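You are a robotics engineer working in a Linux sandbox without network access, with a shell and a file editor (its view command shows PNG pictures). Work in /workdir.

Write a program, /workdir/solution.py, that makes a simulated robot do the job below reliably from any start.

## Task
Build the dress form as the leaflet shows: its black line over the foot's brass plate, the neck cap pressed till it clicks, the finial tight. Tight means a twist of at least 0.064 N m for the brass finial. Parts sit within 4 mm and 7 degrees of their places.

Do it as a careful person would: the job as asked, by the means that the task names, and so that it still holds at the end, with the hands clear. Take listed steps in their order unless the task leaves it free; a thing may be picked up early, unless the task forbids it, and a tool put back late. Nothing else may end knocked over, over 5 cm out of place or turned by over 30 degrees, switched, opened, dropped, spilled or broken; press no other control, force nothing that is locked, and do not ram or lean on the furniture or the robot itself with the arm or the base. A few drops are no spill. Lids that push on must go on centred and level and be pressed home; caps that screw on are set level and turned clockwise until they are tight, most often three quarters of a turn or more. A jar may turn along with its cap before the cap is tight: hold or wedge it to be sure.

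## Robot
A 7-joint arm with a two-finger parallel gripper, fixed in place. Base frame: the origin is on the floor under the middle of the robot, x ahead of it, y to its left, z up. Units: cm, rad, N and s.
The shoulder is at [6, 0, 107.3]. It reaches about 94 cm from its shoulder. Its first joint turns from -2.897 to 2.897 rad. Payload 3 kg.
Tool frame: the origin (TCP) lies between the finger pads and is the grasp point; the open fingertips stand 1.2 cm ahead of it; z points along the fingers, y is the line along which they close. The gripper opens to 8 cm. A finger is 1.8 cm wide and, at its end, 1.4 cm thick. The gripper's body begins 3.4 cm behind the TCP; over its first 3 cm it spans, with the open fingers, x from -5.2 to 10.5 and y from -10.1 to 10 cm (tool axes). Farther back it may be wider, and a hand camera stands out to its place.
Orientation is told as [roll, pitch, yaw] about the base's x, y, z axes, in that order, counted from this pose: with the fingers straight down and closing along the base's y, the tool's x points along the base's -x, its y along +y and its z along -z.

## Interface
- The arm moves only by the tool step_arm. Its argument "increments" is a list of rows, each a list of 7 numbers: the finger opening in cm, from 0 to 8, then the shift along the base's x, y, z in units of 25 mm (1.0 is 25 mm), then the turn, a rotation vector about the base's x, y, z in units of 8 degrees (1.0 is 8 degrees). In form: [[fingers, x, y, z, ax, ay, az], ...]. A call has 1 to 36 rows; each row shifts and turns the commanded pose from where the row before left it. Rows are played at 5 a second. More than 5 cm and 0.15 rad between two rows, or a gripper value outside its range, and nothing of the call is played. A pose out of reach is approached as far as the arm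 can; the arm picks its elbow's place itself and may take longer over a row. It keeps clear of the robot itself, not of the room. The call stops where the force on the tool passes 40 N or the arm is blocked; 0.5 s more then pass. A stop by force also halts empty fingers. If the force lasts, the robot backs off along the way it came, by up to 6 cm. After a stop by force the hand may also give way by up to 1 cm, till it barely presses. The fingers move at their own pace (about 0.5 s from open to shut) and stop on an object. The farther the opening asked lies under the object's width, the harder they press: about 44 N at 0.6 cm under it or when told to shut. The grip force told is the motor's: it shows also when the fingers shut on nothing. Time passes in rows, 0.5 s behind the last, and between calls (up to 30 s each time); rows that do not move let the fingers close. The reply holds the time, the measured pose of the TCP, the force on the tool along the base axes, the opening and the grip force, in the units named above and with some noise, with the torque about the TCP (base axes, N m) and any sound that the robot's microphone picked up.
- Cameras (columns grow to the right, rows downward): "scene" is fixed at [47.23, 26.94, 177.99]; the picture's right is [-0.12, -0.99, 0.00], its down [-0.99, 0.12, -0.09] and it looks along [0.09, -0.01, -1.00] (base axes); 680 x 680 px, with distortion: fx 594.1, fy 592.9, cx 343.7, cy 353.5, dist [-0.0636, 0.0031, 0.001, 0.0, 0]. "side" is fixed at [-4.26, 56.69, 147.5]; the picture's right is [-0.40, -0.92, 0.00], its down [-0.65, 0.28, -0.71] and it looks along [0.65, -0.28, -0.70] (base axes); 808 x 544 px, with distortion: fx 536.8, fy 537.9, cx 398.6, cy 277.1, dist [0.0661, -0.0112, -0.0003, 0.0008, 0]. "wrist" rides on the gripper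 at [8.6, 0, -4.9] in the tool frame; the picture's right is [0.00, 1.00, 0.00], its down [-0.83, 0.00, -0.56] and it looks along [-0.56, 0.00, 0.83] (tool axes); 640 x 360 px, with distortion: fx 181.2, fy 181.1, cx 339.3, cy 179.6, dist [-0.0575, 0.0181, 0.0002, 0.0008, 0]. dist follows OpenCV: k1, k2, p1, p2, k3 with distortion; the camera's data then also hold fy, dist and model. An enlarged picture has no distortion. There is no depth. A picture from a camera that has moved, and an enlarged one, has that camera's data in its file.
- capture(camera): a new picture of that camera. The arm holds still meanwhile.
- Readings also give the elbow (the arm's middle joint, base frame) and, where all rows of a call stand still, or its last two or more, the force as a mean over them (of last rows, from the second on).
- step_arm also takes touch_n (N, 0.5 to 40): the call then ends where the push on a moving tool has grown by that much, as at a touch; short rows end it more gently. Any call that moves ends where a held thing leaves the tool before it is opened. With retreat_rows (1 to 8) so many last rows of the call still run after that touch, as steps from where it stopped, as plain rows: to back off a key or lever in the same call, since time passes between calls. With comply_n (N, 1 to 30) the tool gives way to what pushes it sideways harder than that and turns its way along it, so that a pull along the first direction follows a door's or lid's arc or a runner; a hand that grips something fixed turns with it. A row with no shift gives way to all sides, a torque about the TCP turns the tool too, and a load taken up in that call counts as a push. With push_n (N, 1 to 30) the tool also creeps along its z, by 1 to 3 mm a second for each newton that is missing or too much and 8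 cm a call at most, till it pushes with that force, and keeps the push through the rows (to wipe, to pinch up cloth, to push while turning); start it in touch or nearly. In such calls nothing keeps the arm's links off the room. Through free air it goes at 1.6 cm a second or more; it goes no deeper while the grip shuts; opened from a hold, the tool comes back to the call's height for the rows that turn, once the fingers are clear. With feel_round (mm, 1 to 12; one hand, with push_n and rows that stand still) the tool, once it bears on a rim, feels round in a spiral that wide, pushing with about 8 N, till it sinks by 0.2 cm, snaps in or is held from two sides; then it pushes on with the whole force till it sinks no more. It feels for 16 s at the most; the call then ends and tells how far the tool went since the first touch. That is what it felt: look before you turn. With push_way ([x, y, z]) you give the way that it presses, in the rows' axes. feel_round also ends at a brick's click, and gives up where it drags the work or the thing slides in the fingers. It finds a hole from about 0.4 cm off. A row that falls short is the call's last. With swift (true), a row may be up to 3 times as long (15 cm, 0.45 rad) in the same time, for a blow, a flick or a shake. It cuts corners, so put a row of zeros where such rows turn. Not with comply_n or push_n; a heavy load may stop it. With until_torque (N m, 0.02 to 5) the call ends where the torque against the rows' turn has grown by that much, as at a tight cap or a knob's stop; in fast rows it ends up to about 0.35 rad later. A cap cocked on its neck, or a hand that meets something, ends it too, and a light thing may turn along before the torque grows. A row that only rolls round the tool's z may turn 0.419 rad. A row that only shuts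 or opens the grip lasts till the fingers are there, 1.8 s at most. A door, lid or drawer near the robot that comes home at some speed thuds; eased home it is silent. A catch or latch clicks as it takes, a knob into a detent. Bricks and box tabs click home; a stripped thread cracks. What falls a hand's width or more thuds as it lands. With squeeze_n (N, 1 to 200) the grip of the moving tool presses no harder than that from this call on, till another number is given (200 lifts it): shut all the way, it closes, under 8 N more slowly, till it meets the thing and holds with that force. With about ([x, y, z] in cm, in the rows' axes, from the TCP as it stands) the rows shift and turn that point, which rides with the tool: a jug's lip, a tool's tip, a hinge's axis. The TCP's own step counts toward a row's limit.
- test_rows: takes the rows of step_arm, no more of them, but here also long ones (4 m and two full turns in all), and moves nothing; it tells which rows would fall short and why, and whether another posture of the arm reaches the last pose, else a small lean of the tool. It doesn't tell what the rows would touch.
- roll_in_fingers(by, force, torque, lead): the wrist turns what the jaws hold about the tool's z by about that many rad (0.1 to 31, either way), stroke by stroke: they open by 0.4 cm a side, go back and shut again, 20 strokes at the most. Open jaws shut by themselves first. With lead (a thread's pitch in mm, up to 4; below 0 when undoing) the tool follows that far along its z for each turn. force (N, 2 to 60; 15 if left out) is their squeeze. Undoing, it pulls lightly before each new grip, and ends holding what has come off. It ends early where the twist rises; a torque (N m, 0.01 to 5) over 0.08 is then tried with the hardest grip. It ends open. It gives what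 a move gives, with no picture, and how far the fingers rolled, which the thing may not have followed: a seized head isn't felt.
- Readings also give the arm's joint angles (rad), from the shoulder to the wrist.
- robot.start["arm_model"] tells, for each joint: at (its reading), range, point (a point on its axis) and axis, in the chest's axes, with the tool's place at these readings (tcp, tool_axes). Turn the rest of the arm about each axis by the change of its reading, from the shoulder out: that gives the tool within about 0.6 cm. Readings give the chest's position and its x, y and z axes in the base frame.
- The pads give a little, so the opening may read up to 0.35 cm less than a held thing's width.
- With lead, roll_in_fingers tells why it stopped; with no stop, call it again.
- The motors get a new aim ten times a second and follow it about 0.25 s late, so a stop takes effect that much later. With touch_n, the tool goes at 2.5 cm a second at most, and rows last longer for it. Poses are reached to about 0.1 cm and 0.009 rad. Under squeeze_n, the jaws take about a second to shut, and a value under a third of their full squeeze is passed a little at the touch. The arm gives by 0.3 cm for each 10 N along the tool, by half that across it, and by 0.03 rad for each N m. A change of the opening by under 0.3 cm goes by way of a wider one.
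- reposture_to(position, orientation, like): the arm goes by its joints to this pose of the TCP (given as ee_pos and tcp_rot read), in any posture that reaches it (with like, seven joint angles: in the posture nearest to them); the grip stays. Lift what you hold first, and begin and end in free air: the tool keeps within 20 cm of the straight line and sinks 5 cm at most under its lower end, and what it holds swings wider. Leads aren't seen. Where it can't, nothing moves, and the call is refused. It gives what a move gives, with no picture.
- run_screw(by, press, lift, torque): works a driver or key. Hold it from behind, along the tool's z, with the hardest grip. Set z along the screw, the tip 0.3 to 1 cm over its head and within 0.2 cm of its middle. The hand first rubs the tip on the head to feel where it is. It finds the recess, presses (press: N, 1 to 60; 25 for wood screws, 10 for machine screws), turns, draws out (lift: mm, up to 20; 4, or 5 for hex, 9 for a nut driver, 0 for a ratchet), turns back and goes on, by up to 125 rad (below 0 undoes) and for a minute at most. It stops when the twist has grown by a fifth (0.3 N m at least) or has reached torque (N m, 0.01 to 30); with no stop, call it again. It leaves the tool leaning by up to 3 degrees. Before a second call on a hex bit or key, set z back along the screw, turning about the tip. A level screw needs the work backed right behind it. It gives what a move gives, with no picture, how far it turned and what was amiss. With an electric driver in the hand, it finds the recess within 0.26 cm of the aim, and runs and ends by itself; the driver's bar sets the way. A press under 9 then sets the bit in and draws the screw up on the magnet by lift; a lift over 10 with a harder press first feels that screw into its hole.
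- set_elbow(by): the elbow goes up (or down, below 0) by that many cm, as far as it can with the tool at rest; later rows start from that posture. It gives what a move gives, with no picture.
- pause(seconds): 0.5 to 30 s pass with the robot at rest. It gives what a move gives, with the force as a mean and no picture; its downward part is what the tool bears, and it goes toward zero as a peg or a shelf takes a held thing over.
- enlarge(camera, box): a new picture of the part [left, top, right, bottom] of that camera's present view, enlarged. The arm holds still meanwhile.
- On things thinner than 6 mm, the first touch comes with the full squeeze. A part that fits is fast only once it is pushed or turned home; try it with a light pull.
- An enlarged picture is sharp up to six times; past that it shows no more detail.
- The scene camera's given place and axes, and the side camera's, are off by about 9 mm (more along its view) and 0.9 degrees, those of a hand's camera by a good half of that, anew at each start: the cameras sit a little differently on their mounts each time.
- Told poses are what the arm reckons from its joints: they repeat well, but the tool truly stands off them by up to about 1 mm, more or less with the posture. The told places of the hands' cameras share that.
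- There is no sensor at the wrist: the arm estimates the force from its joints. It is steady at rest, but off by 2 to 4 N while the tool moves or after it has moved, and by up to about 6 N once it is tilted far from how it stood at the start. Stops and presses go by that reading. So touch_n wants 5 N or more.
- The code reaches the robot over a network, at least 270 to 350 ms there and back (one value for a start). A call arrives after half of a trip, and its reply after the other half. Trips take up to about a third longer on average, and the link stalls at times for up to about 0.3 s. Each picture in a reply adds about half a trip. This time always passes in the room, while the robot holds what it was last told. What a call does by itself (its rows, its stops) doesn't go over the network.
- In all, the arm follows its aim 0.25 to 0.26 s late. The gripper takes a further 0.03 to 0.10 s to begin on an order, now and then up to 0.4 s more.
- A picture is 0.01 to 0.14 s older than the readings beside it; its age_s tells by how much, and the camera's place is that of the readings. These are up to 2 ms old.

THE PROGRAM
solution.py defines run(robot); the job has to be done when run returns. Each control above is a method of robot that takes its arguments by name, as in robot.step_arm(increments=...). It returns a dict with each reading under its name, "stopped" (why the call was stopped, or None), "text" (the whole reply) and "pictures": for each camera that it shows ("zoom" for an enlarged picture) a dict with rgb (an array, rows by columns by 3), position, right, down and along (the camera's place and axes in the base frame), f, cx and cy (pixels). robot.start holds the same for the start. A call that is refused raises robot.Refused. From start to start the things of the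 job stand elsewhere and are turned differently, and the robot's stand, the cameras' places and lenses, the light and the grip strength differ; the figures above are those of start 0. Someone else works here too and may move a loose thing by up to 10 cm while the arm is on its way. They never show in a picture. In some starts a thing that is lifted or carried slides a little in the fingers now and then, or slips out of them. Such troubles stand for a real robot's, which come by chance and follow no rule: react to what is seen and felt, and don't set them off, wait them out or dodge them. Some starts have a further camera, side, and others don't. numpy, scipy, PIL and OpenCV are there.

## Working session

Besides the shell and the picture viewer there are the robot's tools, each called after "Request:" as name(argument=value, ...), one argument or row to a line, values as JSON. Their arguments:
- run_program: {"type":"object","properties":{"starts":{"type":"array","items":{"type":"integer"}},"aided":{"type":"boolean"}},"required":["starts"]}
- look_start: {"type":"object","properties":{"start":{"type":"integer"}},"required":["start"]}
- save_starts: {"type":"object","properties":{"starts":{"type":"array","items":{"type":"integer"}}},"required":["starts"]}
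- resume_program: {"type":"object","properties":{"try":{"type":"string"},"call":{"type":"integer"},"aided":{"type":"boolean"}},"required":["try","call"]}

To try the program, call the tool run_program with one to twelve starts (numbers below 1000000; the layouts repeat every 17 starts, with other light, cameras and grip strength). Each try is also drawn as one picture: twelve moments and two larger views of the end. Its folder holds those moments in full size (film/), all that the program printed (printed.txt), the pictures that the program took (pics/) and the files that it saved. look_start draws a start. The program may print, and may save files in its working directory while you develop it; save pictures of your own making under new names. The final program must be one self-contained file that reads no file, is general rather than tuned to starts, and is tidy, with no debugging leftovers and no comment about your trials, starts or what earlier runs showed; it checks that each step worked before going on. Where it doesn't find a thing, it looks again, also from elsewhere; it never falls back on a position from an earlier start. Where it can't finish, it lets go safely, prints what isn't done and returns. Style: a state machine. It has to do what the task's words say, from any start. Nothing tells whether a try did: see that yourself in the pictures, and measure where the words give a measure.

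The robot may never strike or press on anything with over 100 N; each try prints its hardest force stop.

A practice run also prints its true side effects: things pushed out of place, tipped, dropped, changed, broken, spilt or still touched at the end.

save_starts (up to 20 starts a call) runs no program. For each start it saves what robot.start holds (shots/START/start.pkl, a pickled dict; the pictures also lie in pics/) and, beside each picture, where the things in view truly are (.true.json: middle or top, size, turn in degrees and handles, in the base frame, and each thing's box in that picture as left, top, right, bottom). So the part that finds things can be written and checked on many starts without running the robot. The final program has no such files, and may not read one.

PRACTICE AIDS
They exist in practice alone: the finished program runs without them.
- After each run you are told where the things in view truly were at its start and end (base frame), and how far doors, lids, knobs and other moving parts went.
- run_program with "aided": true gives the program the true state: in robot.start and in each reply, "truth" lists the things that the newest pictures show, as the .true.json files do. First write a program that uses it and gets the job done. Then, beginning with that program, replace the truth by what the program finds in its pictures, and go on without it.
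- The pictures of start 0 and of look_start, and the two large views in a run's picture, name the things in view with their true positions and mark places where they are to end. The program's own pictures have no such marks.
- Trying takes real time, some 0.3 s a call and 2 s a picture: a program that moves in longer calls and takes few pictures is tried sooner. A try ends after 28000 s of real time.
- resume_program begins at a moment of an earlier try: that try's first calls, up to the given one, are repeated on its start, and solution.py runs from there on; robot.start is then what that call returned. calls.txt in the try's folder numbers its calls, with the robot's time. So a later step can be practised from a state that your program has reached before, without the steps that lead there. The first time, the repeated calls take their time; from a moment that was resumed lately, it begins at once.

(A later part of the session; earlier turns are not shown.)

```bash
cd /workdir && cat src/g_hand.py && sed -n 1,300p src/h_states.py
```

```text
# ---------------------------------------------------------------- the hand

class Setback(Exception):
    """A step did not work out."""


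class Hand:
    """The gripper on its arm, with the wrist camera."""

    def __init__(self, robot):
        self.robot, self.arm, self.asked, self.clicked = robot, Arm(robot.start), 8.0, False
        self.note(robot.start)
        self.lens = robot.capture(camera="wrist")["pictures"]["wrist"]
        self.mount = self.told_mount = inverse(self.tool) @ told_camera(self.lens)

    def note(self, reply):
        """Takes in a reply's readings and tells why its call was stopped, if it was."""
        self.tool = pose(reply["ee_pos"], Rotation.from_euler("xyz", reply["tcp_rot"]).as_matrix() @ DOWN)
        self.opening, self.joints = reply["opening"], np.array(reply["joint angles"])
        self.listen(reply)
        return reply["stopped"]

    def listen(self, reply):
        self.clicked |= any(sound in str(reply.get("heard")) for sound in ("snap", "click"))

    def play(self, tools, rest=0, **options):
        """Goes through the poses, then rests for some rows. Tells why it was stopped, if it was."""
        steps = [np.r_[(b - a)[:3, 3] / 2.5, turn_vector(b[:3, :3] @ a[:3, :3].T) / (8 * DEG)]
                 for a, b in zip([self.tool] + tools, tools)] + [np.zeros(6)] * rest
        rows = [[float(np.clip(self.asked, 0, 8)), *step.tolist()] for step in steps]
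        for first in range(0, len(rows), 36):
            stopped = self.note(self.robot.step_arm(increments=rows[first:first + 36], **options))
            if stopped:
                return stopped
        return None

    def go(self, tools):
        """Goes through the poses, and makes up for what it then lacks of the last."""
        for _ in range(3):
            stopped = self.play(tools, rest=1)
            if stopped:
                raise Setback(f"the arm was stopped: {stopped}")
            if not tools or (np.linalg.norm((self.tool - tools[-1])[:3, 3]) < 0.5 and angle_between(self.tool, tools[-1]) < 0.04):
                return
            tools = between(self.tool, tools[-1], 1.5)
        raise Setback("the arm fell short")

    def move(self, stops, step=3.0):
        self.go(through([self.tool] + stops, step))

    def cruise(self, stops):
        """Goes through free air. The arm lets its elbow stray, so it goes in legs and sets the elbow upright between them."""
        tools = through([self.tool] + stops)
        while tools:
            count = max(self.arm.rows_upright(self.joints, tools), 1)
            self.go(tools[:count])
            tools = tools[count:]
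            upright_joints = self.arm.solve([self.tool])[0][0]
            if np.abs(self.joints - upright_joints).max() > (0.1 if tools else 0.2):
                angles = Rotation.from_matrix(self.tool[:3, :3] @ DOWN).as_euler("xyz")
                with contextlib.suppress(self.robot.Refused):
                    if self.note(self.robot.reposture_to(position=self.tool[:3, 3].tolist(), orientation=angles.tolist(),
                                                         like=upright_joints.tolist())):
                        raise Setback("the arm was stopped while it set its elbow")

    def close_in(self, goal, way=EZ):
        """Comes to a pose from one side in shrinking steps, each of which corrects the one before."""
        for length in (1.2, 0.5, 0.2, 0):
            self.move([shifted(goal, length * way)], 1.5)

    def creep(self, goal, way=EZ, step=0.12):
        """Goes slowly along a straight line that ends at the goal. Tells whether it touched something before."""
        lengths = np.arange(0, (self.tool - goal)[:3, 3] @ way - step / 2, step)[::-1]
        return bool(self.play([shifted(goal, length * way) for length in lengths], touch_n=6))

    def open(self, width):
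        self.asked = width
        self.play([], rest=3)

    def shut(self, force):
        self.asked = 0.0
        self.play([], rest=6, squeeze_n=force)

    def press(self, force, **options):
        self.play([], rest=10, push_n=force, push_way=[0, 0, -1], **options)

    def screw(self, angle, torque):
        """Rolls what is between the fingers clockwise. Tells whether the twist rose to the torque."""
        stopped = self.note(self.robot.roll_in_fingers(by=angle, force=15, torque=torque, lead=1.0))
        self.asked = self.opening
        return "torque" in str(stopped)

    def enlarge(self, box):
        reply = self.robot.enlarge(camera="wrist", box=[int(side) for side in box])
        self.listen(reply)
        picture = reply["pictures"]["zoom"]
        return picture, told_camera(picture) @ inverse(self.told_mount)

    def look(self, points, margin):
        """An enlarged view of these points and a margin round them."""
        local = apply(inverse(self.tool @ self.mount), points)
        depth = np.maximum(local[:, 2:], 3)
        square = ((local[:, :2] / depth) ** 2).sum(axis=1, keepdims=True).clip(max=3)
        (k1, k2), f, size = self.lens["dist"][:2], self.lens["f"], np.array(self.lens["rgb"].shape[1::-1])
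        pixels = [self.lens["cx"], self.lens["cy"]] + f * local[:, :2] / depth * (1 + k1 * square + k2 * square ** 2)
        low, high = (np.clip(end, 0, size) for end in (pixels.min(axis=0), pixels.max(axis=0)))
        half = np.maximum((high - low) / 2 + f * margin / depth.mean(), size / 12)
        picture, tool = self.enlarge([*np.maximum((low + high) / 2 - half, 0), *np.minimum((low + high) / 2 + half, size)])
        view = View(picture, tool @ self.mount, tool)
        view.covers.append((Shape([Block(*block) for block in finger_blocks(self.opening, 0.9)]), tool))
        return view


class Map:
    """Where things are: as measured closely, or as the scene camera saw them, set right by those seen both ways."""

    def __init__(self):
        self.seen, self.measured, self.pairs = {}, {}, {}

    def __contains__(self, thing):
        return thing in self.measured or thing in self.seen

    def __getitem__(self, thing):
        return self.measured[thing] if thing in self.measured else shifted(self.seen[thing], self.error(self.seen[thing]))

    def places(self, *without):
        return {thing: self[thing] for thing in {**self.seen, **self.measured} if thing not in without}

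    def error(self, frame):
        """What the scene camera is off by at this pose, by the shift, turn and scale that fit the pairs best."""
        if not self.pairs:
            return np.zeros(3)
        seen, measured = np.transpose(list(self.pairs.values()))
        spread, errors = seen - seen.mean(), measured - seen
        slope = spread.conj() @ errors / (spread.conj() @ spread + 400)
        error = errors.mean() + slope * (complex(*frame[:2, 3]) - seen.mean())
        return np.array([error.real, error.imag, 0])

    def as_seen(self, frame):
        return shifted(frame, -self.error(frame))

    def measure(self, thing, frame):
        if thing in self.seen and (not self.pairs or flat_distance(self[thing][:3, 3], frame[:3, 3]) < 1.5):
            self.pairs[thing] = [complex(*apply(place, thing.shape.middle)[:2]) for place in (self.seen[thing], frame)]
        else:
            self.seen.pop(thing, None)
        self.measured[thing] = frame

    def forget(self, thing):
        self.seen.pop(thing, None)
        self.measured.pop(thing, None)


# ---------------------------------------------------------------- the state machine

State = enum.Enum("State", "START SEEK CALIBRATE CHOOSE INSPECT PLAN GRASP CARRY PUT_ASIDE SEAT REFIND PRESS SCREW "
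                           "VERIFY STRAIGHTEN RECOVER GIVE_UP FINISH END")


class Builder:
    """Has a method for each state, which does that step, checks it and gives the next state."""
    PATIENCE = 16
    TIGHT = 0.1

    def __init__(self, robot):
        self.robot, self.hand, self.map = robot, Hand(robot), Map()
        scene = robot.start["pictures"]["scene"]
        self.middle = View(scene).ground([scene["cx"], scene["cy"]], TABLE)
        self.built, self.awkward, self.fastened, self.straight = [], [], set(), False
        self.part, self.grip, self.goal, self.holding, self.staging = FOOT, None, None, False, False
        self.last_place, self.searches, self.false_finds, self.failed_grips, self.refound = self.middle, 0, [], [], False
        self.haunts = collections.defaultdict(list)
        self.visits = collections.Counter()

    def step(self, state):
        self.visits[state, self.part] += 1
        if self.visits[state, self.part] > self.PATIENCE:
            return State.GIVE_UP
        try:
            return getattr(self, state.name.lower())()
        except (Setback, self.robot.Refused) as trouble:
            print(f"{self.part.name}, {state.name.lower()}: {trouble}")
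            return {State.GIVE_UP: State.FINISH, State.FINISH: State.END}.get(state, State.RECOVER)

    # ---- going about and looking

    def room(self, *without):
        return Room(self.hand.arm, self.map.places(*without))

    def load(self):
        return apply(inverse(self.grip.tool), self.part.shape.cloud) if self.holding else None

    def travel(self, goal):
        load = self.load()
        way = self.room().route(cleared(self.hand.tool, load), cleared(goal, load), max(self.hand.opening, self.hand.asked), load)
        if way is None:
            raise Setback("no clear way")
        self.hand.cruise(way)
        if not np.allclose(way[-1], goal):
            self.hand.move([goal])

    def go_high(self, azimuth, radius, pitch=0.0):
        self.travel(pose(around_root(azimuth, radius, OVER_ALL), tool_rot(azimuth, pitch)))

    def view_of(self, thing, frame, margin):
        view = self.hand.look(apply(frame, thing.shape.cloud), margin)
        view.covers += [(other.shape, place) for other, place in self.map.places(thing, LEAFLET, *BOARDS).items()
                        if flat_distance(place[:3, 3], frame[:3, 3]) < 25]
        if self.holding and thing is not self.part:
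            view.covers.append((self.part.shape, view.tool @ inverse(self.grip.tool)))
        return view

    def go_to_see(self, thing, frame, earlier, distance):
        """Goes where the camera sees the thing well, from a side that differs from the earlier views'."""
        middle = apply(frame, thing.shape.middle)
        sights = [unit(middle - view.eye) for view in earlier]
        line_seen = thing.line is None or any(abs(sight @ frame[:3, 1]) > 0.4 for sight in sights)

        def cost(viewpoint):
            tool, sight = viewpoint
            sameness = sum(max(70 * DEG - abs(wrap(np.arctan2(*sight[:2]) - np.arctan2(*old[:2]))), 0) for old in sights)
            way = np.linalg.norm((tool - self.hand.tool)[:3, 3]) / 30 + abs(yaw_and_lean(tool)[0] - yaw_and_lean(self.hand.tool)[0]) / 4
            edge_on = 0 if line_seen else max(0.55 - abs(sight @ frame[:3, 1]), 0)
            return 4 * sameness + way + 8 * edge_on + 4 * abs(sight[2] + 0.72) + np.linalg.norm(tool[:3, 3] - middle) / 10

        if not self.holding:
            self.hand.asked = 8.0
        for more in (0, 10, 20):
            viewpoints = self.room(thing).viewpoints(middle, distance + more, self.load())
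            if viewpoints:
                return self.travel(min(viewpoints, key=cost)[0])
        raise Setback(f"no place from which to see the {thing.name}")

    def examine(self, thing, reach):
        """Measures the thing, within reach of its place on the map, from two sides or more. Tells whether it is there."""
        frame, views = self.map[thing], []
        for count in range(1, 5):
            self.go_to_see(thing, frame, views, 11 if reach < 5 else 24)
            views.append(self.view_of(thing, frame, reach + 0.5))
            score, found = recognise(thing, frame, views[::-1], reach)
            sure = score > 0.69 - 0.035 * count
            if score > PLAUSIBLE:
                frame, reach = found, 1.0
                if thing.line is not None:
                    frame, margin = rightway(thing, frame, views)
                    sure &= margin > 0.8
            if count > 1 and (sure or score < PLAUSIBLE):
                break
        if sure:
            self.map.measure(thing, frame)
        return sure

    def views_of_form(self, parts, middle, margin):
        views = []
        for _ in range(2):
            self.go_to_see(middle, self.map[middle], views, 20 + margin)
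            views.append(self.hand.look(np.concatenate([apply(self.map[part], part.shape.cloud) for part in parts]), margin))
        return views

    def follow_form(self):
        """Measures the form's upper end as a whole. Tells whether it has left its place; if so, the map follows."""
        parts, foot = self.built[-4:], self.map[FOOT]
        score, frame = find_form(parts, foot, self.views_of_form(parts, parts[-1], 8))
        top = apply(frame, (0, 0, self.part.seat))
        if score < PLAUSIBLE or flat_distance(top, self.map[self.part][:3, 3]) < 0.7:
            return False
        self.map.measured.update({part: frame @ upright(part.seat * EZ, self.misturn(part)) for part in filter(self.on_form, PARTS)})
        return True

    def look_in_hand(self):
        if not self.still_held():
            raise Setback("it has left the fingers")
        view = self.view_of(self.part, self.hand.tool @ inverse(self.grip.tool), 1.0)
        score, held = in_hand(self.part, inverse(self.grip.tool), view)
        if score > PLAUSIBLE:
            self.grip.tool = inverse(held)
        elif not self.grip.pinch:
            self.grip.pinch = self.staging = True
            raise Setback("it does not show rightly in the fingers")

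    def overview(self):
        """An overview from a place that the present search has not used yet, and whether the scene camera took it."""
        count, self.searches = self.searches % 8, self.searches + 1
        azimuth = azimuth_of(self.middle)
        if count in (0, 2):
            self.go_high(azimuth - (90 - 12 * count) * DEG, 35)
            tiles = [self.robot.enlarge(camera="scene", box=[left, top, left + 236, top + 236])["pictures"]["zoom"]
                     for left, top in itertools.product((0, 222, 444), repeat=2)]
            return Overview(tiles, self.middle, 64, told_camera(tiles[0])), True
        spot = self.last_place if count == 1 else around_root(azimuth + (0, -22, 22, -40, 40)[count - 3] * DEG, 64, TABLE)
        self.hand.asked = 8.0
        self.go_high(azimuth_of(spot), np.clip(flat_distance(spot, ARM_ROOT) - 6, 35, 62), 12 * DEG)
        tiles = [self.hand.enlarge([left, top, left + 160, top + 90]) for left, top in itertools.product((190, 330), (60, 135, 210))]
        return Overview([picture for picture, _ in tiles], spot, 30, tiles[0][1] @ self.hand.mount), False

    # ---- where parts are to go

    def misturn(self, part):
        """How far a keyed part is turned from the foot's front."""
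        return wrap(part.turns * (yaw_of(self.map[part]) - yaw_of(self.map[FOOT]))) / max(part.turns, 1)

    def base(self):
        return [thing for thing in self.built if thing is not CUSHION][-1]

    def next_part(self):
        return next((part for part in PARTS if part not in self.built), None)

    def seats(self, part):
        """The part's poses on the form as it stands."""
        base = self.base()
        yaw = yaw_of(self.map[FOOT]) + self.misturn(base) - np.clip(self.misturn(base), -DEG, DEG)
        axis = apply(self.map[base], (0, 0, base.shape.high[2] - 1))
        spot = [axis[0], axis[1], self.map[base][2, 3] + part.seat - base.seat]
        return [upright(spot, yaw + spin) for spin in np.linspace(0, 2 * np.pi, part.turns or 24, endpoint=False)]

    def on_form(self, part):
        """Whether one of the upper parts is about as high as its seat, which it can only be on the form."""
        return part in self.map and part.seat > 5 and -2 < self.map[part][2, 3] - TABLE - part.seat < PROUD.get(part, 0) + 0.4

    def sits(self, part):
        offset = inverse(self.seats(part)[0]) @ self.map[part]
        if part in PROUD and abs(offset[2, 3]) < 0.45:
            return True
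        turned = abs(self.misturn(part) - self.misturn(self.base())) if part.turns else 0
        return (np.hypot(*offset[:2, 3]) < 0.3 and abs(offset[2, 3]) < PROUD.get(part, 0) + 0.25
                and tilt_of(offset) < 7 * DEG and turned < 10 * DEG)

    def to_axis(self, frame):
        """The level shift that brings a pose onto the foot's axis."""
        return (self.map[FOOT] - frame)[:3, 3] * [1, 1, 0]

    def astray(self, part):
        """How much farther a part on the form stands from the foot's axis than the play of the joints explains."""
        return np.linalg.norm(self.to_axis(self.map[part])) - 0.25 - 0.008 * part.seat

    def place_foot(self, frame):
        """Puts the foot on the map, with all that is built on it."""
        move = frame @ inverse(self.map[FOOT])
        self.map.measured.update({part: move @ self.map[part] for part in self.built[1:]})
        self.map.measure(FOOT, frame)

    def spare_spots(self, part):
        """The roomiest handy spots of the boards."""
        others, foot = self.room(part, *BOARDS).tree, self.map[FOOT][:3, 3]

        def merit(spot):
            radius = flat_distance(spot, ARM_ROOT)
            return min(others.query(spot + 5 * EZ)[0], 14) + min(flat_distance(spot, foot), 24) / 2 - abs(radius - 58) / 4 - max(radius - 68, 0)

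        ticks = np.linspace(-1, 1, 9) * (12 - part.shape.radius)
        spots = [apply(self.map[board], (x, y, 0)) * [1, 1, 0] + (TABLE + BOARD_TOP) * EZ
                 for board in BOARDS if board in self.map for x in ticks for y in ticks]
        return sorted((spot for spot in spots if others.query(spot + 2 * EZ)[0] > part.shape.radius + 1.5), key=merit)[-2:]

    def goals_for(self, part, staging):
        """Gives for a grip the costs and poses in which the part may be let go: on a spare spot if staging, else on its seat."""
        if staging:
            return functools.partial(set_downs, part, spots=self.spare_spots(part))
        return lambda grip: [(0, seat) for seat in self.seats(part)]

    def hemmed_in(self):
        """The parts that the growing form will make hard to fetch."""
        places, result = self.map.places(), []
        for part in PARTS:
            frame = places.pop(part, None)
            if part not in (CUSHION, POST) and frame is not None:
                later = best_grip(Room(self.hand.arm, places), part, frame, self.goals_for(part, False))[0]
                if later > 3 and later > best_grip(self.room(part), part, frame, self.goals_for(part, True))[0] + 0.5:
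                    result.append(part)
            places[part] = self.seats(part)[0]
        return result

    def doubt_top(self):
        """Has the form's top part measured again before anything more is put on it."""
        self.built = self.built[:-1] or self.built

    # ---- the fingers

    def still_held(self):
        return self.holding and self.hand.opening > self.grip.width / 3

    def release(self):
        self.hand.open(self.grip.opening)
        if self.holding:
            self.map.measured[self.part] = self.hand.tool @ inverse(self.grip.tool)
        self.holding = False
        self.hand.move([backed_off(self.hand.tool)], 1.5)

    def reach_over(self, part, height, opening, lean=np.zeros(3)):
        """Brings the open fingers down along the form to this height of the part on its top; gives that pose."""
        frame, widths = self.map[part], HOLDS[part][0].widths
        yaw = azimuth_of(frame[:3, 3]) + WRIST_MIDDLE
        yaw += wrap(2 * (yaw_of(frame) - yaw)) / 2 if len(widths) > 1 else 0
        tool = pose(apply(frame, (0, 0, height)), turn(lean) @ tool_rot(yaw))
        self.grip, self.hand.asked = Grip(inverse(frame) @ tool, widths[-1], 0), opening
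        self.travel(backed_off(tool))
        self.hand.close_in(tool, -tool[:3, 2])
        return tool

    def clasp(self):
        self.hand.shut(12 if self.part is CUSHION else 40)
        give = self.grip.width / 2 if self.grip.pinch else 1.0 if self.part is CUSHION else 0.5
        if not -give < self.hand.opening - self.grip.width < 0.3:
            raise Setback("the fingers did not shut on it rightly")

    # ---- the states

    def start(self):
        self.hand.move([pose(around_root(azimuth_of(self.hand.tool[:3, 3]), 38, 112), self.hand.tool[:3, :3])])
        return State.SEEK

    def seek(self):
        """Takes one overview and looks in it for the part, and for all else that is not where the map has it."""
        overview, from_scene = self.overview()
        register = self.map.seen if from_scene else self.map.measured
        if from_scene:
            register.update(overview.leaflet())
            boards = overview.boards()
            register.update(boards if len(boards) >= sum(board in self.map for board in BOARDS) else {})
        missing = [thing for thing in [FOOT, *PARTS] if thing not in self.map]
        for thing, frame in [*self.map.places(*BOARDS).items(), *((self.part, frame) for frame in self.false_finds)]:
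            frame = self.map.as_seen(frame) if from_scene else frame
            if from_scene and thing in PARTS and thing not in [self.part, *self.built] and not overview.shows(thing, frame):
                missing.append(thing)
            else:
                overview.cross_out(thing.shape, frame)
        with_holder = HOLDER not in self.map and self.searches <= 3
        found = overview.locate([POST_IN_HOLDER if thing is POST and with_holder else thing
                                 for thing in missing if from_scene or thing is self.part])
        if POST_IN_HOLDER in found:
            found[POST] = found.pop(POST_IN_HOLDER)
        if POST in found and not self.haunts[POST]:
            found[HOLDER] = found[POST]
        for thing, frame in found.items():
            self.map.forget(thing)
            register[thing] = frame
        if self.part not in self.map and self.haunts[self.part]:
            self.map.measured[self.part] = self.haunts[self.part].pop()
        if self.part not in self.map or (LEAFLET not in self.map and self.searches < 3):
            return State.SEEK
        return State.CALIBRATE if self.part is FOOT else State.INSPECT

    def calibrate(self):
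        """Measures the foot from all round, which also tells how the wrist camera truly sits.

        If a form that stands off the foot's axis has not been moved as a whole, it leans.
        """
        hand, before = self.hand, self.map[FOOT]
        self.go_high(azimuth_of(before[:3, 3]), max(flat_distance(before[:3, 3], ARM_ROOT) - 20, 35))
        reach = 11 if self.built else 5
        views = [self.view_of(FOOT, before, reach)]
        score, frame = recognise(FOOT, before, views, reach)
```

```bash
cd /workdir && sed -n 300,560p src/h_states.py; cat src/z_dev.py; cat ed.py rep.py vw.py
```

```text
        score, frame = recognise(FOOT, before, views, reach)
        if self.built and (score < PLAUSIBLE or flat_distance(frame[:3, 3], before[:3, 3]) < 0.5):
            return State.STRAIGHTEN
        if score < PLAUSIBLE:
            self.map.forget(FOOT)
            raise Setback("it is not where it was seen")
        for distance in (24, 11, 11, 22, 11, 11):
            self.place_foot(frame)
            self.go_to_see(FOOT, frame, views[1:], distance)
            views.append(self.view_of(FOOT, frame, 2))
            frame = upright(frame[:3, 3] * [1, 1, 0] + TABLE * EZ, plate_side(frame, views))
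            frame, hand.mount = calibrate(FOOT.shape, frame, views, hand.told_mount, hand.mount)
        if support(FOOT.shape, frame, views).min() < PLAUSIBLE:
            hand.mount = hand.told_mount
            raise Setback("its views do not agree")
        self.place_foot(frame)
        if not self.built:
            self.built, self.searches = [FOOT], 0
            self.awkward = self.hemmed_in()
        return State.CHOOSE

    def choose(self):
        if not self.built:
            self.part = FOOT
            return State.CALIBRATE if FOOT in self.map else State.SEEK
        if self.next_part() is None:
            return State.VERIFY
        self.staging = bool(self.awkward)
        self.part = self.awkward[0] if self.staging else self.next_part()
        return State.INSPECT if self.part in self.map else State.SEEK

    def inspect(self):
        """Measures the part, and goes on by where it is: still to be fetched, to be fastened, or in its place."""
        part, frame = self.part, self.map[self.part]
        found = self.examine(part, 2.5)
        if not found and self.on_form(part) and self.follow_form():
            found = self.examine(part, 2.5)
        if not found:
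            self.map.forget(part)
        if any(self.astray(other) > 0 for other in filter(self.on_form, PARTS)):
            return State.CALIBRATE
        if not found:
            if self.searches:
                self.false_finds.append(frame)
            else:
                self.last_place = frame[:3, 3]
            if part is POST and not self.haunts[POST]:
                self.map.forget(HOLDER)
            raise Setback("it is not where it was thought to be")
        self.searches, self.false_finds = 0, []
        if part is not self.next_part() or not self.sits(part):
            self.fastened.discard(part)
            return State.PLAN
        proud = self.map[part][2, 3] - self.seats(part)[0][2, 3]
        if part is CAP and CAP not in self.fastened and (self.visits[State.PRESS, CAP] < 3 or proud > 0.1):
            return State.PRESS
        if part is FINIAL and (FINIAL not in self.fastened or proud > 0.25):
            return State.SCREW
        self.built.append(part)
        return State.CHOOSE

    def plan(self):
        """Chooses a grip that takes the part to its seat, or else to a spot where it can be gripped anew.

        If there is none, the part's nearest neighbour is put aside first.
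        """
        part, frame, room = self.part, self.map[self.part], self.room(self.part)
        if part is POST and is_down(frame):
            self.staging = True
            if frame[:3, 2] @ heading(azimuth_of(frame[:3, 3])) > 0:
                frame = self.map.measured[POST] = frame @ POST_END_FOR_END
        best, self.grip = np.inf, None
        choices = (False, grips_of, 0), (True, grips_of, 6 if part is POST else 2), (True, pinches_of, 30)
        for staging, ways, detour in choices[self.staging:]:
            if best > detour + 2:
                cost, grip = best_grip(room, part, frame, self.goals_for(part, staging), self.failed_grips, ways)
                if cost + detour < best:
                    best, self.grip, self.staging = cost + detour, grip, staging
        if self.grip is not None:
            return State.GRASP
        if part in self.awkward:
            self.awkward.remove(part)
        else:
            gaps = {other: flat_distance(self.map[other][:3, 3], frame[:3, 3]) for other in PARTS
                    if other in self.map and other not in [part, POST, *self.built]}
            self.awkward = [other for other in sorted(gaps, key=gaps.get)[:1] if gaps[other] < 16]
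        return State.CHOOSE

    def grasp(self):
        hand, part, grip, frame = self.hand, self.part, self.grip, self.map[self.part]
        hand.asked = grip.opening
        self.failed_grips.append(frame @ grip.tool)
        self.travel(backed_off(frame @ grip.tool))
        view = self.view_of(part, frame, 1.0)
        frame = fit(part.shape, frame, [view], [0.05, 0.05, 0.03, 0.01, 0.01, 0.02], 0.15)
        if support(part.shape, frame, [view])[0] < PLAUSIBLE:
            self.failed_grips.pop()
            raise Setback("it is no longer where it was measured")
        tool = frame @ grip.tool
        hand.move([backed_off(tool, 3.0)])
        if hand.creep(tool, -tool[:3, 2], 0.25) and np.linalg.norm((hand.tool - tool)[:3, 3]) > 0.3:
            if lowest(hand.tool, finger_blocks(grip.opening)).min() > TABLE + BOARD_TOP + 0.2:
                raise Setback("the fingers met something")
            hand.move([shifted(hand.tool, 0.15 * EZ)])
            grip.tool = inverse(frame) @ hand.tool
        self.clasp()
        self.holding, self.failed_grips = True, []
        self.haunts[part] = [self.seats(part)[0], frame] * 2
        self.map.forget(part)
        hand.move([shifted(hand.tool, (ENTRY[part] + 1.5) * EZ)], 0.8)
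        return State.CARRY

    def carry(self):
        self.look_in_hand()
        cost, self.goal = best_release(self.room(), self.grip, self.goals_for(self.part, self.staging)(self.grip))
        if cost == np.inf:
            self.staging = True
            return State.CARRY
        self.travel(arrival(self.goal @ self.grip.tool))
        return State.PUT_ASIDE if self.staging else State.SEAT

    def put_aside(self):
        self.look_in_hand()
        tool, hangs = self.goal @ self.grip.tool, apply(self.goal, self.part.shape.cloud)[:, 2].min() > TABLE + BOARD_TOP + 0.05
        self.hand.move([shifted(tool, 4 * EZ), shifted(tool, (3 if self.grip.pinch else 1) * EZ)], 1.5)
        self.hand.creep(tool if hangs else shifted(tool, -1.2 * EZ))
        self.release()
        self.awkward = [part for part in self.awkward if part is not self.part]
        return State.CHOOSE

    def seat(self):
        """Lowers the part onto the form; aslant towards the foot's axis, so that the play of the joints does not add up."""
        hand, part, base = self.hand, self.part, self.base()
        self.look_in_hand()
        view = self.view_of(base, self.map[base], 1.0)
        frame = fit(base.shape, self.map[base], [view], [0.15, 0.15, 0.1, 0.003, 0.003, 0.02], 0.2)
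        if support(base.shape, frame, [view])[0] > PLAUSIBLE:
            self.map.measured[base] = shifted(frame, (self.map[base] - frame)[2, 3] * EZ)
        elif not self.refound:
            return State.REFIND
        self.goal, self.refound = min(self.seats(part), key=lambda seat: angle_between(seat, self.goal)), False
        way = EZ if part in PROUD else unit(EZ - self.to_axis(self.goal).clip(-0.2, 0.2) / ENTRY[part])
        entry = shifted(self.goal @ self.grip.tool, ENTRY[part] * EZ)
        resting, hover = shifted(entry, (PROUD.get(part, 0) - ENTRY[part]) * way), shifted(entry, 0.35 * way)
        hand.move([shifted(hover, 2.5 * EZ)])
        hand.close_in(hover)
        hand.clicked = False
        felt = hand.creep(shifted(resting, -0.5 * way), way)
        for options in ({}, {"feel_round": 4}):
            if hand.tool[2, 3] > resting[2, 3] + 0.17 and self.still_held():
                hand.press(10, **options)
        if hand.tool[2, 3] > resting[2, 3] + 0.17 or not felt or not self.still_held():
            if self.still_held() and self.visits[State.SEAT, part] % 3 == 0:
                self.staging = True
                self.doubt_top()
            raise Setback("it did not go onto its seat")
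        aside = self.to_axis(hand.tool @ inverse(self.grip.tool))
        if np.linalg.norm(aside) > 0.2 and self.on_form(base):
            hand.move([shifted(hand.tool, aside)])
        self.release()
        return State.INSPECT

    def refind(self):
        """The form's top does not show where it was measured. Unless it does from elsewhere, the held part is put aside."""
        base, before = self.base(), self.map[self.base()]
        self.refound = self.examine(base, 2.5) and np.linalg.norm((self.map[base] - before)[:3, 3]) < 0.4
        if base is FOOT:
            self.map.measured[FOOT] = before
        if not self.refound:
            self.built, self.staging = self.built[:self.built.index(base)], True
        return State.CARRY

    def press(self):
        """Presses on the cap with the fingertips, on both sides of its stud."""
        tool = self.reach_over(CAP, 3.2, 1.1)
        if not self.hand.creep(shifted(tool, -1.2 * EZ)):
            raise Setback("it was not felt")
        for force in (24, 30):
            self.hand.press(force)
            if self.hand.clicked:
                self.fastened.add(CAP)
                break
        self.hand.move([backed_off(tool)], 1.5)
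        return State.INSPECT

    def screw(self):
        tool = self.reach_over(FINIAL, 1.7, 4.5)
        for _ in range(8):
            tight = self.hand.screw(8, self.TIGHT)
            tool[2, 3] = self.hand.tool[2, 3]
            if tight:
                self.fastened.add(FINIAL)
                break
            self.hand.move([tool])
        self.release()
        return State.INSPECT

    def verify(self):
        """Measures how far each oval part of the finished form is turned from the brass plate."""
        keyed = [SHOULDER, BUST, WAIST, HIP, PLATE]
        views = self.views_of_form(keyed, BUST, 0.5)
        for part in keyed:
            self.map.measured[part] = turned_in_form(part, self.map.places(), views)
        self.straight = max(abs(self.misturn(part)) for part in keyed) < min(3 + self.visits[State.STRAIGHTEN, FINIAL], 6) * DEG
        return State.FINISH if self.straight else State.STRAIGHTEN

    def straighten(self):
        """Leads the form upright by its top. Tightening winds up the play of all joints; dying swings leave each near its middle."""
        root, form = apply(self.map[FOOT], (0, 0, CUSHION.seat)), list(filter(self.on_form, PARTS))
        lean = np.cross(EZ, unit(self.map[max(form, key=self.astray)][:3, 3] - root))
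        homes = {part: upright(root + np.linalg.norm(self.map[part][:3, 3] - root) * EZ, yaw_of(self.map[part])) for part in form}
        self.map.measured.update({part: twisted(home, np.r_[0, 0, 0, lean], root) for part, home in homes.items()})
        top = min(form[-1], CAP, key=PARTS.index)
        self.reach_over(top, HOLDS[top][0].floor + 1.5, HOLDS[top][0].widths[-1] + 2.2, lean)
        self.clasp()
        for swing in np.array([13, -10, 7, -4.5, 2, 0]) * DEG - self.misturn(SHOULDER) if FINIAL in self.fastened else [0]:
            self.hand.move([homes[top] @ upright((0, 0, 0), swing) @ self.grip.tool], 0.5)
        self.release()
        self.map.measured.update(homes)
        self.built = [part for part in self.built if part is not self.part]
        return State.CHOOSE

    def recover(self):
        """Gets the hand clear, and goes on with the part if it is still held, or else from the start of its step."""
        if self.still_held():
            self.hand.move([shifted(self.hand.tool, 3 * EZ)], 1.0)
            return State.CARRY
        if self.holding:
            self.holding, self.last_place = False, self.hand.tool[:3, 3]
            self.doubt_top()
        self.hand.open(max(self.hand.opening, self.grip.opening if self.grip else 0))
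        if self.hand.tool[2, 3] < OVER_ALL - 1:
            self.hand.play(between(self.hand.tool, backed_off(self.hand.tool), 1.5))
        return State.CHOOSE

    def give_up(self):
        """Tells what is not done, and sets a held part down: on a free spot if it can, else where it is."""
        undone = [f"the {part.name}" for part in PARTS if part not in self.built]
        print("Not done:", ", ".join(undone + ["the black line over the brass plate"]))
        if self.still_held():
            cost, goal = best_release(self.room(), self.grip, self.goals_for(self.part, True)(self.grip))
            if cost < np.inf:
                with contextlib.suppress(Setback):
                    self.travel(shifted(goal @ self.grip.tool, 4 * EZ))
            self.hand.creep(shifted(self.hand.tool, (TABLE - self.hand.tool[2, 3]) * EZ))
            self.release()
        self.holding = False
        return State.FINISH

    def finish(self):
        self.go_high(azimuth_of(self.hand.tool[:3, 3]), 35)
        if self.straight:
            print("The dress form is built.")
        return State.END


def run(robot):
    builder, state = Builder(robot), State.START
    while state is not State.END:
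        state = builder.step(state)

# ================================================================ DEV ONLY
import pickle as _pk, time as _tm, base64 as _b64, os as _os
np.set_printoptions(precision=2, suppress=True, linewidth=200)
_NAMES={'dress form foot':FOOT,'pin cushion':CUSHION,'turned post':POST,'oval plate':PLATE,'hip section':HIP,'waist section':WAIST,'bust section':BUST,'shoulder section':SHOULDER,'neck cap':CAP,'brass finial':FINIAL}
_ALL=[FOOT,*PARTS,HOLDER,LEAFLET,*BOARDS,POST_IN_HOLDER]
_D=dict(calls=0,truth={},clock=0,log=[],views=[],states={})
_RESUME=None; _LIMIT=1100; _DROPS={}
#DROPS
#RESUME
def _log(*a):
    _D['log'].append(' '.join(str(x) for x in a))
class _Robot:
    def __init__(s,r): s.r=r; s.start=r.start; s.Refused=r.Refused
    def __getattr__(s,n):
        def f(**kw):
            slip=False
            if n=='step_arm' and _D.get('drop') is not None:
                rows=kw['increments']; k=_D['drop']
                if k<len(rows)-1:
                    rows=rows[:k+3][:30]; rows=rows+[[0.]*7]*(k+3-len(rows))
                    kw['increments']=rows[:k]+[[min(_D['width']+1.2,8)]+r[1:] for r in rows[k:]]+[[min(_D['width']+1.2,8)]+[0.]*6]*2+[[0.]*7]*5; slip=True; _D['drop']=None
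                else: _D['drop']=k-(len(rows)-1)
            rep=getattr(s.r,n)(**kw)
            if slip: rep=dict(rep,stopped='FORCED DROP'); _log('FORCED DROP')
            _D['calls']+=1; _D['clock']=rep.get('clock',_D['clock']); _D['reply']=rep
            for t in rep.get('truth') or []:
                if t['name'] in _NAMES: _D['truth'][_NAMES[t['name']]]=t
            opts={k:v for k,v in kw.items() if k not in('increments','box','camera','push_way','position','orientation','like')}
            if n!='enlarge' and n!='capture' and (opts or rep.get('stopped') or rep.get('heard') or 'leant' in rep['text']):
                extra=[l for l in rep['text'].split('\n') if not l.startswith(('clock','ee_pos','tcp_rot','contact','wrist_t','opening','gripper','joint','elbow','chest','mean','truth','hardest','joints'))]
                _log('     #%d'%_D['calls'],n,opts,rep['ee_pos'],'F',rep['contact_force'],'open',rep['opening'],' | '.join(extra)[:300])
            if 'joint angles' in rep: _D['q']=rep['joint angles']; _D.setdefault('qs',[]).append((_D['calls'],rep['ee_pos'],rep['tcp_rot'],rep['joint angles'],rep['elbow'],rep['text']))
            return rep
        return f
def _err(thing,frame):
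    t=_D['truth'].get(thing)
    if t is None: return ''
    c=apply(frame,(thing.shape.low+thing.shape.high)/2)
    y=wrap(thing.turns*(yaw_of(frame)-t['yaw']*DEG))/max(thing.turns,1)/DEG
    return 'err %s yaw %.1f tilt %.1f/%s'%(c-t['centre'],y,tilt_of(frame)/DEG,t['tilt'])
def _keep(tag,thing,frame,view):
    ok,jpg=cv2.imencode('.jpg',view.rgb[:,:,::-1],[1,93])
    _D['views'].append(dict(tag=tag,call=_D['calls'],thing=_ALL.index(thing),frame=frame,jpg=jpg,f=view.f,centre=view.centre,camera=view.camera,tool=view.tool,
        covers=[([i for i,t in enumerate(_ALL) if t.shape is sh] or [(b.low,b.high) for b in sh.solids],fr) for sh,fr in view.covers],truth=_D['truth'].get(thing)))
_recognise=recognise
def recognise(thing,rough,views,reach):
    t=_tm.process_time(); s,f=_recognise(thing,rough,views,reach)
    _log('   recognise',thing.name,'%.2f'%s,support(thing.shape,f,views),'moved',(f-rough)[:3,3],_err(thing,f),'cpu %.1f'%(_tm.process_time()-t)); _keep('rec',thing,f,views[0]); return s,f
_find_form=find_form
def find_form(parts,foot,views):
    s,f=_find_form(parts,foot,views); g=f@upright(parts[-1].seat*EZ); _log('   find_form %.2f'%s,_err(parts[-1],g))
    for v in views: _keep('form',parts[-1],g,v)
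    return s,f
_rightway=rightway
def rightway(thing,frame,views):
    f,m=_rightway(thing,frame,views); _log('   rightway %.2f'%m,_err(thing,f)); return f,m
_in_hand=in_hand
def in_hand(thing,expected,view):
    s,h=_in_hand(thing,expected,view); d=h@inverse(expected)
    _log('   in_hand %.2f'%s,'shift',apply(h,thing.shape.middle)-apply(expected,thing.shape.middle),'turn',turn_vector(d[:3,:3])/DEG,_err(thing,view.tool@h)); _keep('hand',thing,view.tool@h,view); return s,h
_calibrate=calibrate
def calibrate(shape,frame,views,told,mount):
    f,m=_calibrate(shape,frame,views,told,mount); e=inverse(told)@m
    _log('   calib',e[:3,3],turn_vector(e[:3,:3])/DEG,support(shape,f,views),_err(FOOT,f)); _keep('cal',FOOT,f,views[-1]); return f,m
_fit=fit
def fit(shape,frame,views,slack,error,pivot=None):
    f=_fit(shape,frame,views,slack,error,pivot)
    import sys
    who=sys._getframe(1).f_code.co_name
    if who in('grasp','seat','turned_in_form'):
        thing=[t for t in _ALL if t.shape is shape][0]
        _log('   fit',who,thing.name,support(shape,f,views),'moved',(f-frame)[:3,3],'%.1f'%(wrap(yaw_of(f)-yaw_of(frame))/DEG),_err(thing,f))
        for v in views: _keep(who,thing,f,v)
    return f
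_creep=Hand.creep
def _c(self,goal,way=EZ,step=0.12):
    a=(self.tool-goal)[:3,3]; r=_creep(self,goal,way,step); _log('   creep from',a,'to',(self.tool-goal)[:3,3],'turn',turn_vector(self.tool[:3,:3]@goal[:3,:3].T)/DEG); return r
Hand.creep=_c
_locate=Overview.locate
def _l(self,things):
    r=_locate(self,things)
    for t in things: _log('   located',t.name,*(() if t not in r else (r[t][:3,3],'tilt %.0f'%(tilt_of(r[t])/DEG),_err(POST if t is POST_IN_HOLDER else t,r[t]))))
    cv2.imwrite('overview_%d.jpg'%_D['calls'],self.view.rgb[:,:,::-1])
    return r
Overview.locate=_l
class _P(_pk.Pickler):
    def persistent_id(s,o): return _ALL.index(o) if isinstance(o,Thing) else o.name if isinstance(o,State) else None
class _U(_pk.Unpickler):
    def persistent_load(s,i): return State[i] if isinstance(i,str) else _ALL[i]
def _dump(b,state):
    import io; f=io.BytesIO()
    d={k:v for k,v in vars(b).items() if k not in('robot','hand','arm','map','grip')}
    _P(f).dump((state.name,d,{k:v for k,v in vars(b.hand).items() if k not in('robot','lens','arm')},vars(b.hand.arm),vars(b.map),b.grip and vars(b.grip))); return f.getvalue()
def run(robot):
    import io,traceback,builtins
    robot=_Robot(robot); global print
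    def print(*a): builtins.print(*a); _log('PRINT',*a)
    if _RESUME:
        name,d,h,a,m,g=_U(io.BytesIO(_b64.b64decode(_RESUME[1]))).load()
        b=Builder.__new__(Builder); vars(b).update(d); b.robot=robot; b.hand=Hand(robot); vars(b.hand).update(h); vars(b.hand.arm).update(a); b.map=Map(); vars(b.map).update(m)
        b.grip=g and Grip(g['tool'],g['width'],g['cost']); g and vars(b.grip).update(g); vars(b).setdefault('refound',False); state=State[name]; _D['calls']=_RESUME[0]+1
    else: b,state=Builder(robot),State.START
    t0=_tm.time(); _rng=np.random.default_rng(int(abs(robot.start['pictures']['scene']['position'][0])*100) if not _RESUME else 0)
    try:
        while state is not State.END and _D['calls']<_LIMIT:
            try: _D['states'][_D['calls']]=_dump(b,state)
            except Exception as e: _log('dump failed',e)
            q=np.array(_D.get('q',[0]*7)); dq=q-b.hand.arm.solve([b.hand.tool])[0][0]
            _log('== #%d t=%.0f real %.0f'%(_D['calls'],_D['clock'],_tm.time()-t0),state.name,b.part.name,'staging' if b.staging else '','j3 %.2f dq %.2f'%(q[2],np.abs(dq).max()),
                 'grip pitch %.0f cost %.1f%s'%(b.grip.pitch/DEG,b.grip.cost,' PINCH'*b.grip.pinch) if state is State.GRASP else 'lean %.0f'%(tilt_of(b.goal)/DEG) if state is State.PUT_ASIDE else '')
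            _D['drop']=None
            if state is State.CARRY and b.visits[state,b.part]==0 and b.holding and _rng.random()<_DROPS.get(b.part.name[:3],0): _D['drop']=int(_rng.integers(0,9)); _D['width']=b.grip.width
            state=b.step(state)
    except Exception: print(traceback.format_exc())
    if _D['truth'] and FOOT in _D['truth']:
        F=_D['truth'][FOOT]
        _log('TRUE yaws',[(t.name[:4],round(wrap(t.turns*(v['yaw']-F['yaw'])*DEG)/t.turns/DEG)) for t,v in _D['truth'].items() if t.turns])
    open('log.txt','w').write('\n'.join(_D['log'])); _pk.dump((_D['views'],_D['states'],_D.get('qs')),open('dev.pkl','wb'))
    print('real %.0f s, clock %.0f, calls %d'%(_tm.time()-t0,_D['clock'],_D['calls']))
def sub(path, old, new):
    path='/workdir/src/'+path; s=open(path).read()
    assert s.count(old)==1, (s.count(old),path,old)
    open(path,'w').write(s.replace(old,new))
def block(path, start, end, new):
    path='/workdir/src/'+path; s=open(path).read()
    a=s.index(start); b=s.index(end,a) if end else len(s)
    open(path,'w').write(s[:a]+new+s[b:])
from solution import *
import solution as S, pickle, io, types
def restore(run,call):
    V,st,qs=_load(run)
    name,d,h,a,m,g=S._U(io.BytesIO(st[call])).load()
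    b=Builder.__new__(Builder); vars(b).update(d); b.hand=Hand.__new__(Hand); vars(b.hand).update(h); b.hand.arm=Arm.__new__(Arm); vars(b.hand.arm).update(a); b.map=Map(); vars(b.map).update(m)
    b.grip=g and Grip(g['tool'],g['width'],g['cost']); g and vars(b.grip).update(g); vars(b).setdefault('refound',False); return b,name,qs
import functools
@functools.lru_cache(2)
def _load(run): return pickle.load(open('runs/%s/dev.pkl'%run,'rb'))
from rep import *
import sys
def view_of(v):
    rgb=cv2.imdecode(v['jpg'],1)[:,:,::-1]
    w=View(dict(rgb=np.ascontiguousarray(rgb),f=v['f'],cx=v['centre'][0],cy=v['centre'][1]),v['camera'],v['tool'])
    w.covers=[(S._ALL[c[0]].shape if isinstance(c[0],int) else Shape([Block(*b) for b in c]),f) for c,f in v['covers']]
    return w
if __name__=='__main__':
    V=pickle.load(open('runs/%s/dev.pkl'%sys.argv[1],'rb'))[0]; a,z=int(sys.argv[2]),int(sys.argv[3]); ims=[]
    for v in V:
        if a<=v['call']<=z:
            w=view_of(v); im=cv2.imdecode(v['jpg'],1); t=S._ALL[v['thing']]
            for p in w.outline(t.shape,v['frame'])[1]: cv2.circle(im,tuple(int(x) for x in p),1,(0,255,0),-1)
            s=min(480/im.shape[1],320/im.shape[0]); im=cv2.resize(im,None,fx=s,fy=s); c=np.zeros((320,480,3),np.uint8); c[:im.shape[0],:im.shape[1]]=im
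            cv2.putText(c,'%d %s %s'%(v['call'],v['tag'],t.name),(4,14),0,0.5,(0,0,255),1); ims.append(c)
    ims=ims[:9]; ims+=[0*ims[0]]*(-len(ims)%3)
    cv2.imwrite('v/vw.png',np.vstack([np.hstack(ims[i:i+3]) for i in range(0,len(ims),3)]))
```

```bash
cd /workdir && cp -r src src_bak4 && ls runs | tail -14 && for s in 173 180 172; do echo "=== $s"; grep -n -A14 "FORCED DROP\|left the fingers" runs/025_start$s/log.txt | tail -5 | cut -c1-200; grep -n "recognise\|located\|PRINT" runs/025_start$s/log.txt | tail -32 | cut -c1-170; done
```

```text
023_start159
024_start159
025_start170
025_start171
025_start172
025_start173
025_start175
025_start176
025_start178
025_start180
025_start183
025_start184
025_start185
025_start186
=== 173
148-   located waist section [42.55 32.63 74.38] tilt 14 err [-0.58 -0.07 -1.76] yaw 172.4 tilt 13.6/22
149-== #292 t=528 real 654 INSPECT waist section  j3 -0.00 dq 0.01 
150-   recognise waist section 0.35 [0.35] moved [-0.77 -5.08  2.39] err [-2.88 -1.74 -2.55] yaw -109.0 tilt 90.9/22 cpu 3.1
151-   recognise waist section 0.32 [0.37 0.27] moved [ 0.12 -1.59  5.41] err [-1.02  0.46 -2.32] yaw -36.2 tilt 149.4/22 cpu 4.3
152-PRINT waist section, inspect: it is not where it was thought to be
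148:   located waist section [42.55 32.63 74.38] tilt 14 err [-0.58 -0.07 -1.76] yaw 172.4 tilt 13.6/22
150:   recognise waist section 0.35 [0.35] moved [-0.77 -5.08  2.39] err [-2.88 -1.74 -2.55] yaw -109.0 tilt 90.9/22 cpu 3.1
151:   recognise waist section 0.32 [0.37 0.27] moved [ 0.12 -1.59  5.41] err [-1.02  0.46 -2.32] yaw -36.2 tilt 149.4/22 cpu 4.3
152:PRINT waist section, inspect: it is not where it was thought to be
156:   located waist section
158:   recognise waist section 0.21 [0.21] moved [4.43 4.08 6.24] err [-10.6   11.17  -1.12] yaw 57.8 tilt 151.1/22 cpu 2.2
159:   recognise waist section 0.08 [0.15 0.01] moved [ 3.97 -2.45  0.18] err [-10.56   5.84  -1.12] yaw 59.9 tilt 10.9/22 cpu 3.2
160:PRINT waist section, inspect: it is not where it was thought to be
164:   located waist section
166:   recognise waist section 0.30 [0.3] moved [-2.13 -0.67  0.18] err [  6.62 -11.96  12.38] yaw -27.9 tilt 6.6/22 cpu 0.2
167:   recognise waist section 0.15 [0.22 0.07] moved [ 0.59 -4.26  0.02] err [  9.5  -14.96  12.12] yaw -43.5 tilt 15.2/22 cpu 0.3
169:PRINT waist section, inspect: it is not where it was thought to be
173:   located waist section
175:   recognise waist section 0.22 [0.22] moved [3.7  4.34 6.39] err [-11.27  11.39  -0.97] yaw -130.1 tilt 151.0/22 cpu 2.7
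176:   recognise waist section 0.09 [0.17 0.01] moved [ 4.24 -3.3   0.22] err [-10.33   5.41  -1.13] yaw 59.7 tilt 14.5/22 cpu 3.6
177:PRINT waist section, inspect: it is not where it was thought to be
181:   located waist section
183:   recognise waist section 0.31 [0.31] moved [-2.16 -0.65  0.21] err [  6.59 -11.96  12.41] yaw -28.0 tilt 6.4/22 cpu 0.2
184:   recognise waist section 0.15 [0.27 0.03] moved [ 0.77 -3.71 -0.12] err [  9.43 -15.52  12.07] yaw -36.2 tilt 8.2/22 cpu 0.4
186:PRINT waist section, inspect: it is not where it was thought to be
190:   located waist section
192:   located waist section
194:   located waist section
196:   located waist section
198:   located waist section
200:   located waist section
202:   located waist section
204:   located waist section
206:   located waist section
208:   located waist section
210:   located waist section
213:PRINT Not done: the waist section, the bust section, the shoulder section, the neck cap, the finial, the black line over the brass plate
=== 180
193-   located waist section
194-   located neck cap [63.6   9.53 76.15] tilt 138 err [ 0.66  0.59 -0.49] yaw 0.0 tilt 137.8/137
195-== #331 t=608 real 815 INSPECT waist section  j3 -0.01 dq 0.01 
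196-   recognise waist section 0.31 [0.31] moved [6.2  0.6  5.17] err [-0.33  0.16 -2.62] yaw -93.9 tilt 149.2/0 cpu 2.9
197-   recognise waist section 0.19 [0.32 0.07] moved [ 4.16 -0.8   6.42] err [-0.26 -0.06 -1.45] yaw -31.6 tilt 152.2/0 cpu 4.4
187:   recognise hip section 0.80 [0.8] moved [ 0.02  0.06 -0.03] err [ 0.06 -0.02 -0.11] yaw 0.1 tilt 0.3/0 cpu 0.2
189:   recognise hip section 0.74 [0.73 0.75] moved [-0.04 -0.05  0.04] err [ 0.02 -0.06 -0.07] yaw -0.1 tilt 0.3/0 cpu 0.4
193:   located waist section
194:   located neck cap [63.6   9.53 76.15] tilt 138 err [ 0.66  0.59 -0.49] yaw 0.0 tilt 137.8/137
196:   recognise waist section 0.31 [0.31] moved [6.2  0.6  5.17] err [-0.33  0.16 -2.62] yaw -93.9 tilt 149.2/0 cpu 2.9
197:   recognise waist section 0.19 [0.32 0.07] moved [ 4.16 -0.8   6.42] err [-0.26 -0.06 -1.45] yaw -31.6 tilt 152.2/0 cpu 4.4
198:PRINT waist section, inspect: it is not where it was thought to be
202:   located waist section
204:   recognise waist section 0.26 [0.26] moved [-1.6  -1.54  0.01] err [16.69 -7.77 11.7 ] yaw 17.7 tilt 4.4/0 cpu 0.2
205:   recognise waist section 0.21 [0.18 0.23] moved [ 1.73 -3.81  0.05] err [19.95 -9.22 11.7 ] yaw -152.2 tilt 10.6/0 cpu 0.3
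207:PRINT waist section, inspect: it is not where it was thought to be
211:   located waist section
213:   recognise waist section 0.36 [0.36] moved [6.39 1.35 4.89] err [-0.29  0.78 -2.82] yaw 64.5 tilt 146.8/0 cpu 2.7
214:   recognise waist section 0.18 [0.29 0.07] moved [ 4.15 -1.39  6.01] err [-0.55 -0.32 -1.7 ] yaw 156.1 tilt 146.2/0 cpu 4.5
215:PRINT waist section, inspect: it is not where it was thought to be
219:   located waist section
221:   recognise waist section 0.21 [0.21] moved [-2.59 -3.3  -0.02] err [16.23 -8.71 11.57] yaw 9.3 tilt 15.0/0 cpu 0.2
222:   recognise waist section 0.21 [0.17 0.24] moved [ 1.89 -3.79  0.06] err [20.03 -9.23 11.71] yaw -151.5 tilt 9.9/0 cpu 0.3
224:PRINT waist section, inspect: it is not where it was thought to be
228:   located waist section
230:   located waist section
232:   located waist section
234:   located waist section
236:   located waist section
238:   located waist section
240:   located waist section
242:   located waist section
244:   located waist section
246:   located waist section
248:   located waist section
250:   located waist section
253:PRINT Not done: the waist section, the bust section, the shoulder section, the neck cap, the finial, the black line over the brass plate
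=== 172
81-   recognise post 0.29 [0.29] moved [ 4.37 -1.15  0.18] err [-11.31   0.94  -1.56] yaw 26.2 tilt 83.4/50 cpu 3.3
82-   recognise post 0.23 [0.28 0.19] moved [-4.32 -5.97  1.16] err [-13.63   2.92  -1.14] yaw -66.6 tilt 90.1/50 cpu 4.6
83-PRINT post, inspect: it is not where it was thought to be
84-== #147 t=301 real 404 RECOVER post  j3 0.14 dq 0.14 
85-== #149 t=309 real 410 CHOOSE post  j3 0.13 dq 0.13 
71:PRINT post, carry: the arm was stopped: FORCED DROP
75:   recognise pin cushion 0.75 [0.75] moved [-0.19 -0.12  0.15] err [-0.13 -0.08  0.12] yaw 0.0 tilt 2.4/0 cpu 0.1
76:   recognise pin cushion 0.74 [0.85 0.62] moved [ 0.21  0.11 -0.15] err [ 0.04  0.02 -0.03] yaw 0.0 tilt 0.3/0 cpu 0.2
79:   located post
81:   recognise post 0.29 [0.29] moved [ 4.37 -1.15  0.18] err [-11.31   0.94  -1.56] yaw 26.2 tilt 83.4/50 cpu 3.3
82:   recognise post 0.23 [0.28 0.19] moved [-4.32 -5.97  1.16] err [-13.63   2.92  -1.14] yaw -66.6 tilt 90.1/50 cpu 4.6
83:PRINT post, inspect: it is not where it was thought to be
87:   located post
89:   recognise post 0.23 [0.23] moved [-0.84  1.76 -0.66] err [-0.9  -3.44  1.48] yaw -53.9 tilt 12.9/50 cpu 3.5
90:   recognise post 0.26 [0.27 0.25] moved [-1.95  6.65  1.56] err [ 1.63 -1.65 -1.18] yaw 74.1 tilt 94.0/50 cpu 5.2
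91:PRINT post, inspect: it is not where it was thought to be
95:   located post
97:   recognise post 0.30 [0.3] moved [-1.47 -7.19  0.98] err [-11.06   1.96  -1.33] yaw 7.7 tilt 90.3/50 cpu 3.0
98:   recognise post 0.21 [0.3  0.12] moved [ 5.97  4.47 -0.25] err [-9.81  6.59 -2.57] yaw -42.7 tilt 90.3/50 cpu 4.5
99:PRINT post, inspect: it is not where it was thought to be
103:   located post
105:   recognise post 0.30 [0.3] moved [-1.29  4.53  1.5 ] err [ 2.14 -3.83 -1.62] yaw 2.7 tilt 98.5/50 cpu 2.9
106:   recognise post 0.22 [0.27 0.18] moved [-0.3   6.52  0.44] err [ 1.59 -2.58 -1.67] yaw 20.1 tilt 86.1/50 cpu 4.5
107:PRINT post, inspect: it is not where it was thought to be
111:   located post
113:   located post
115:   located post
117:   located post
119:   located post
121:   located post
123:   located post
125:   located post
127:   located post
129:   located post
131:   located post
133:   located post
136:PRINT Not done: the post, the oval plate, the hip section, the waist section, the bust section, the shoulder section, the neck cap, the finial, the black line over th
```

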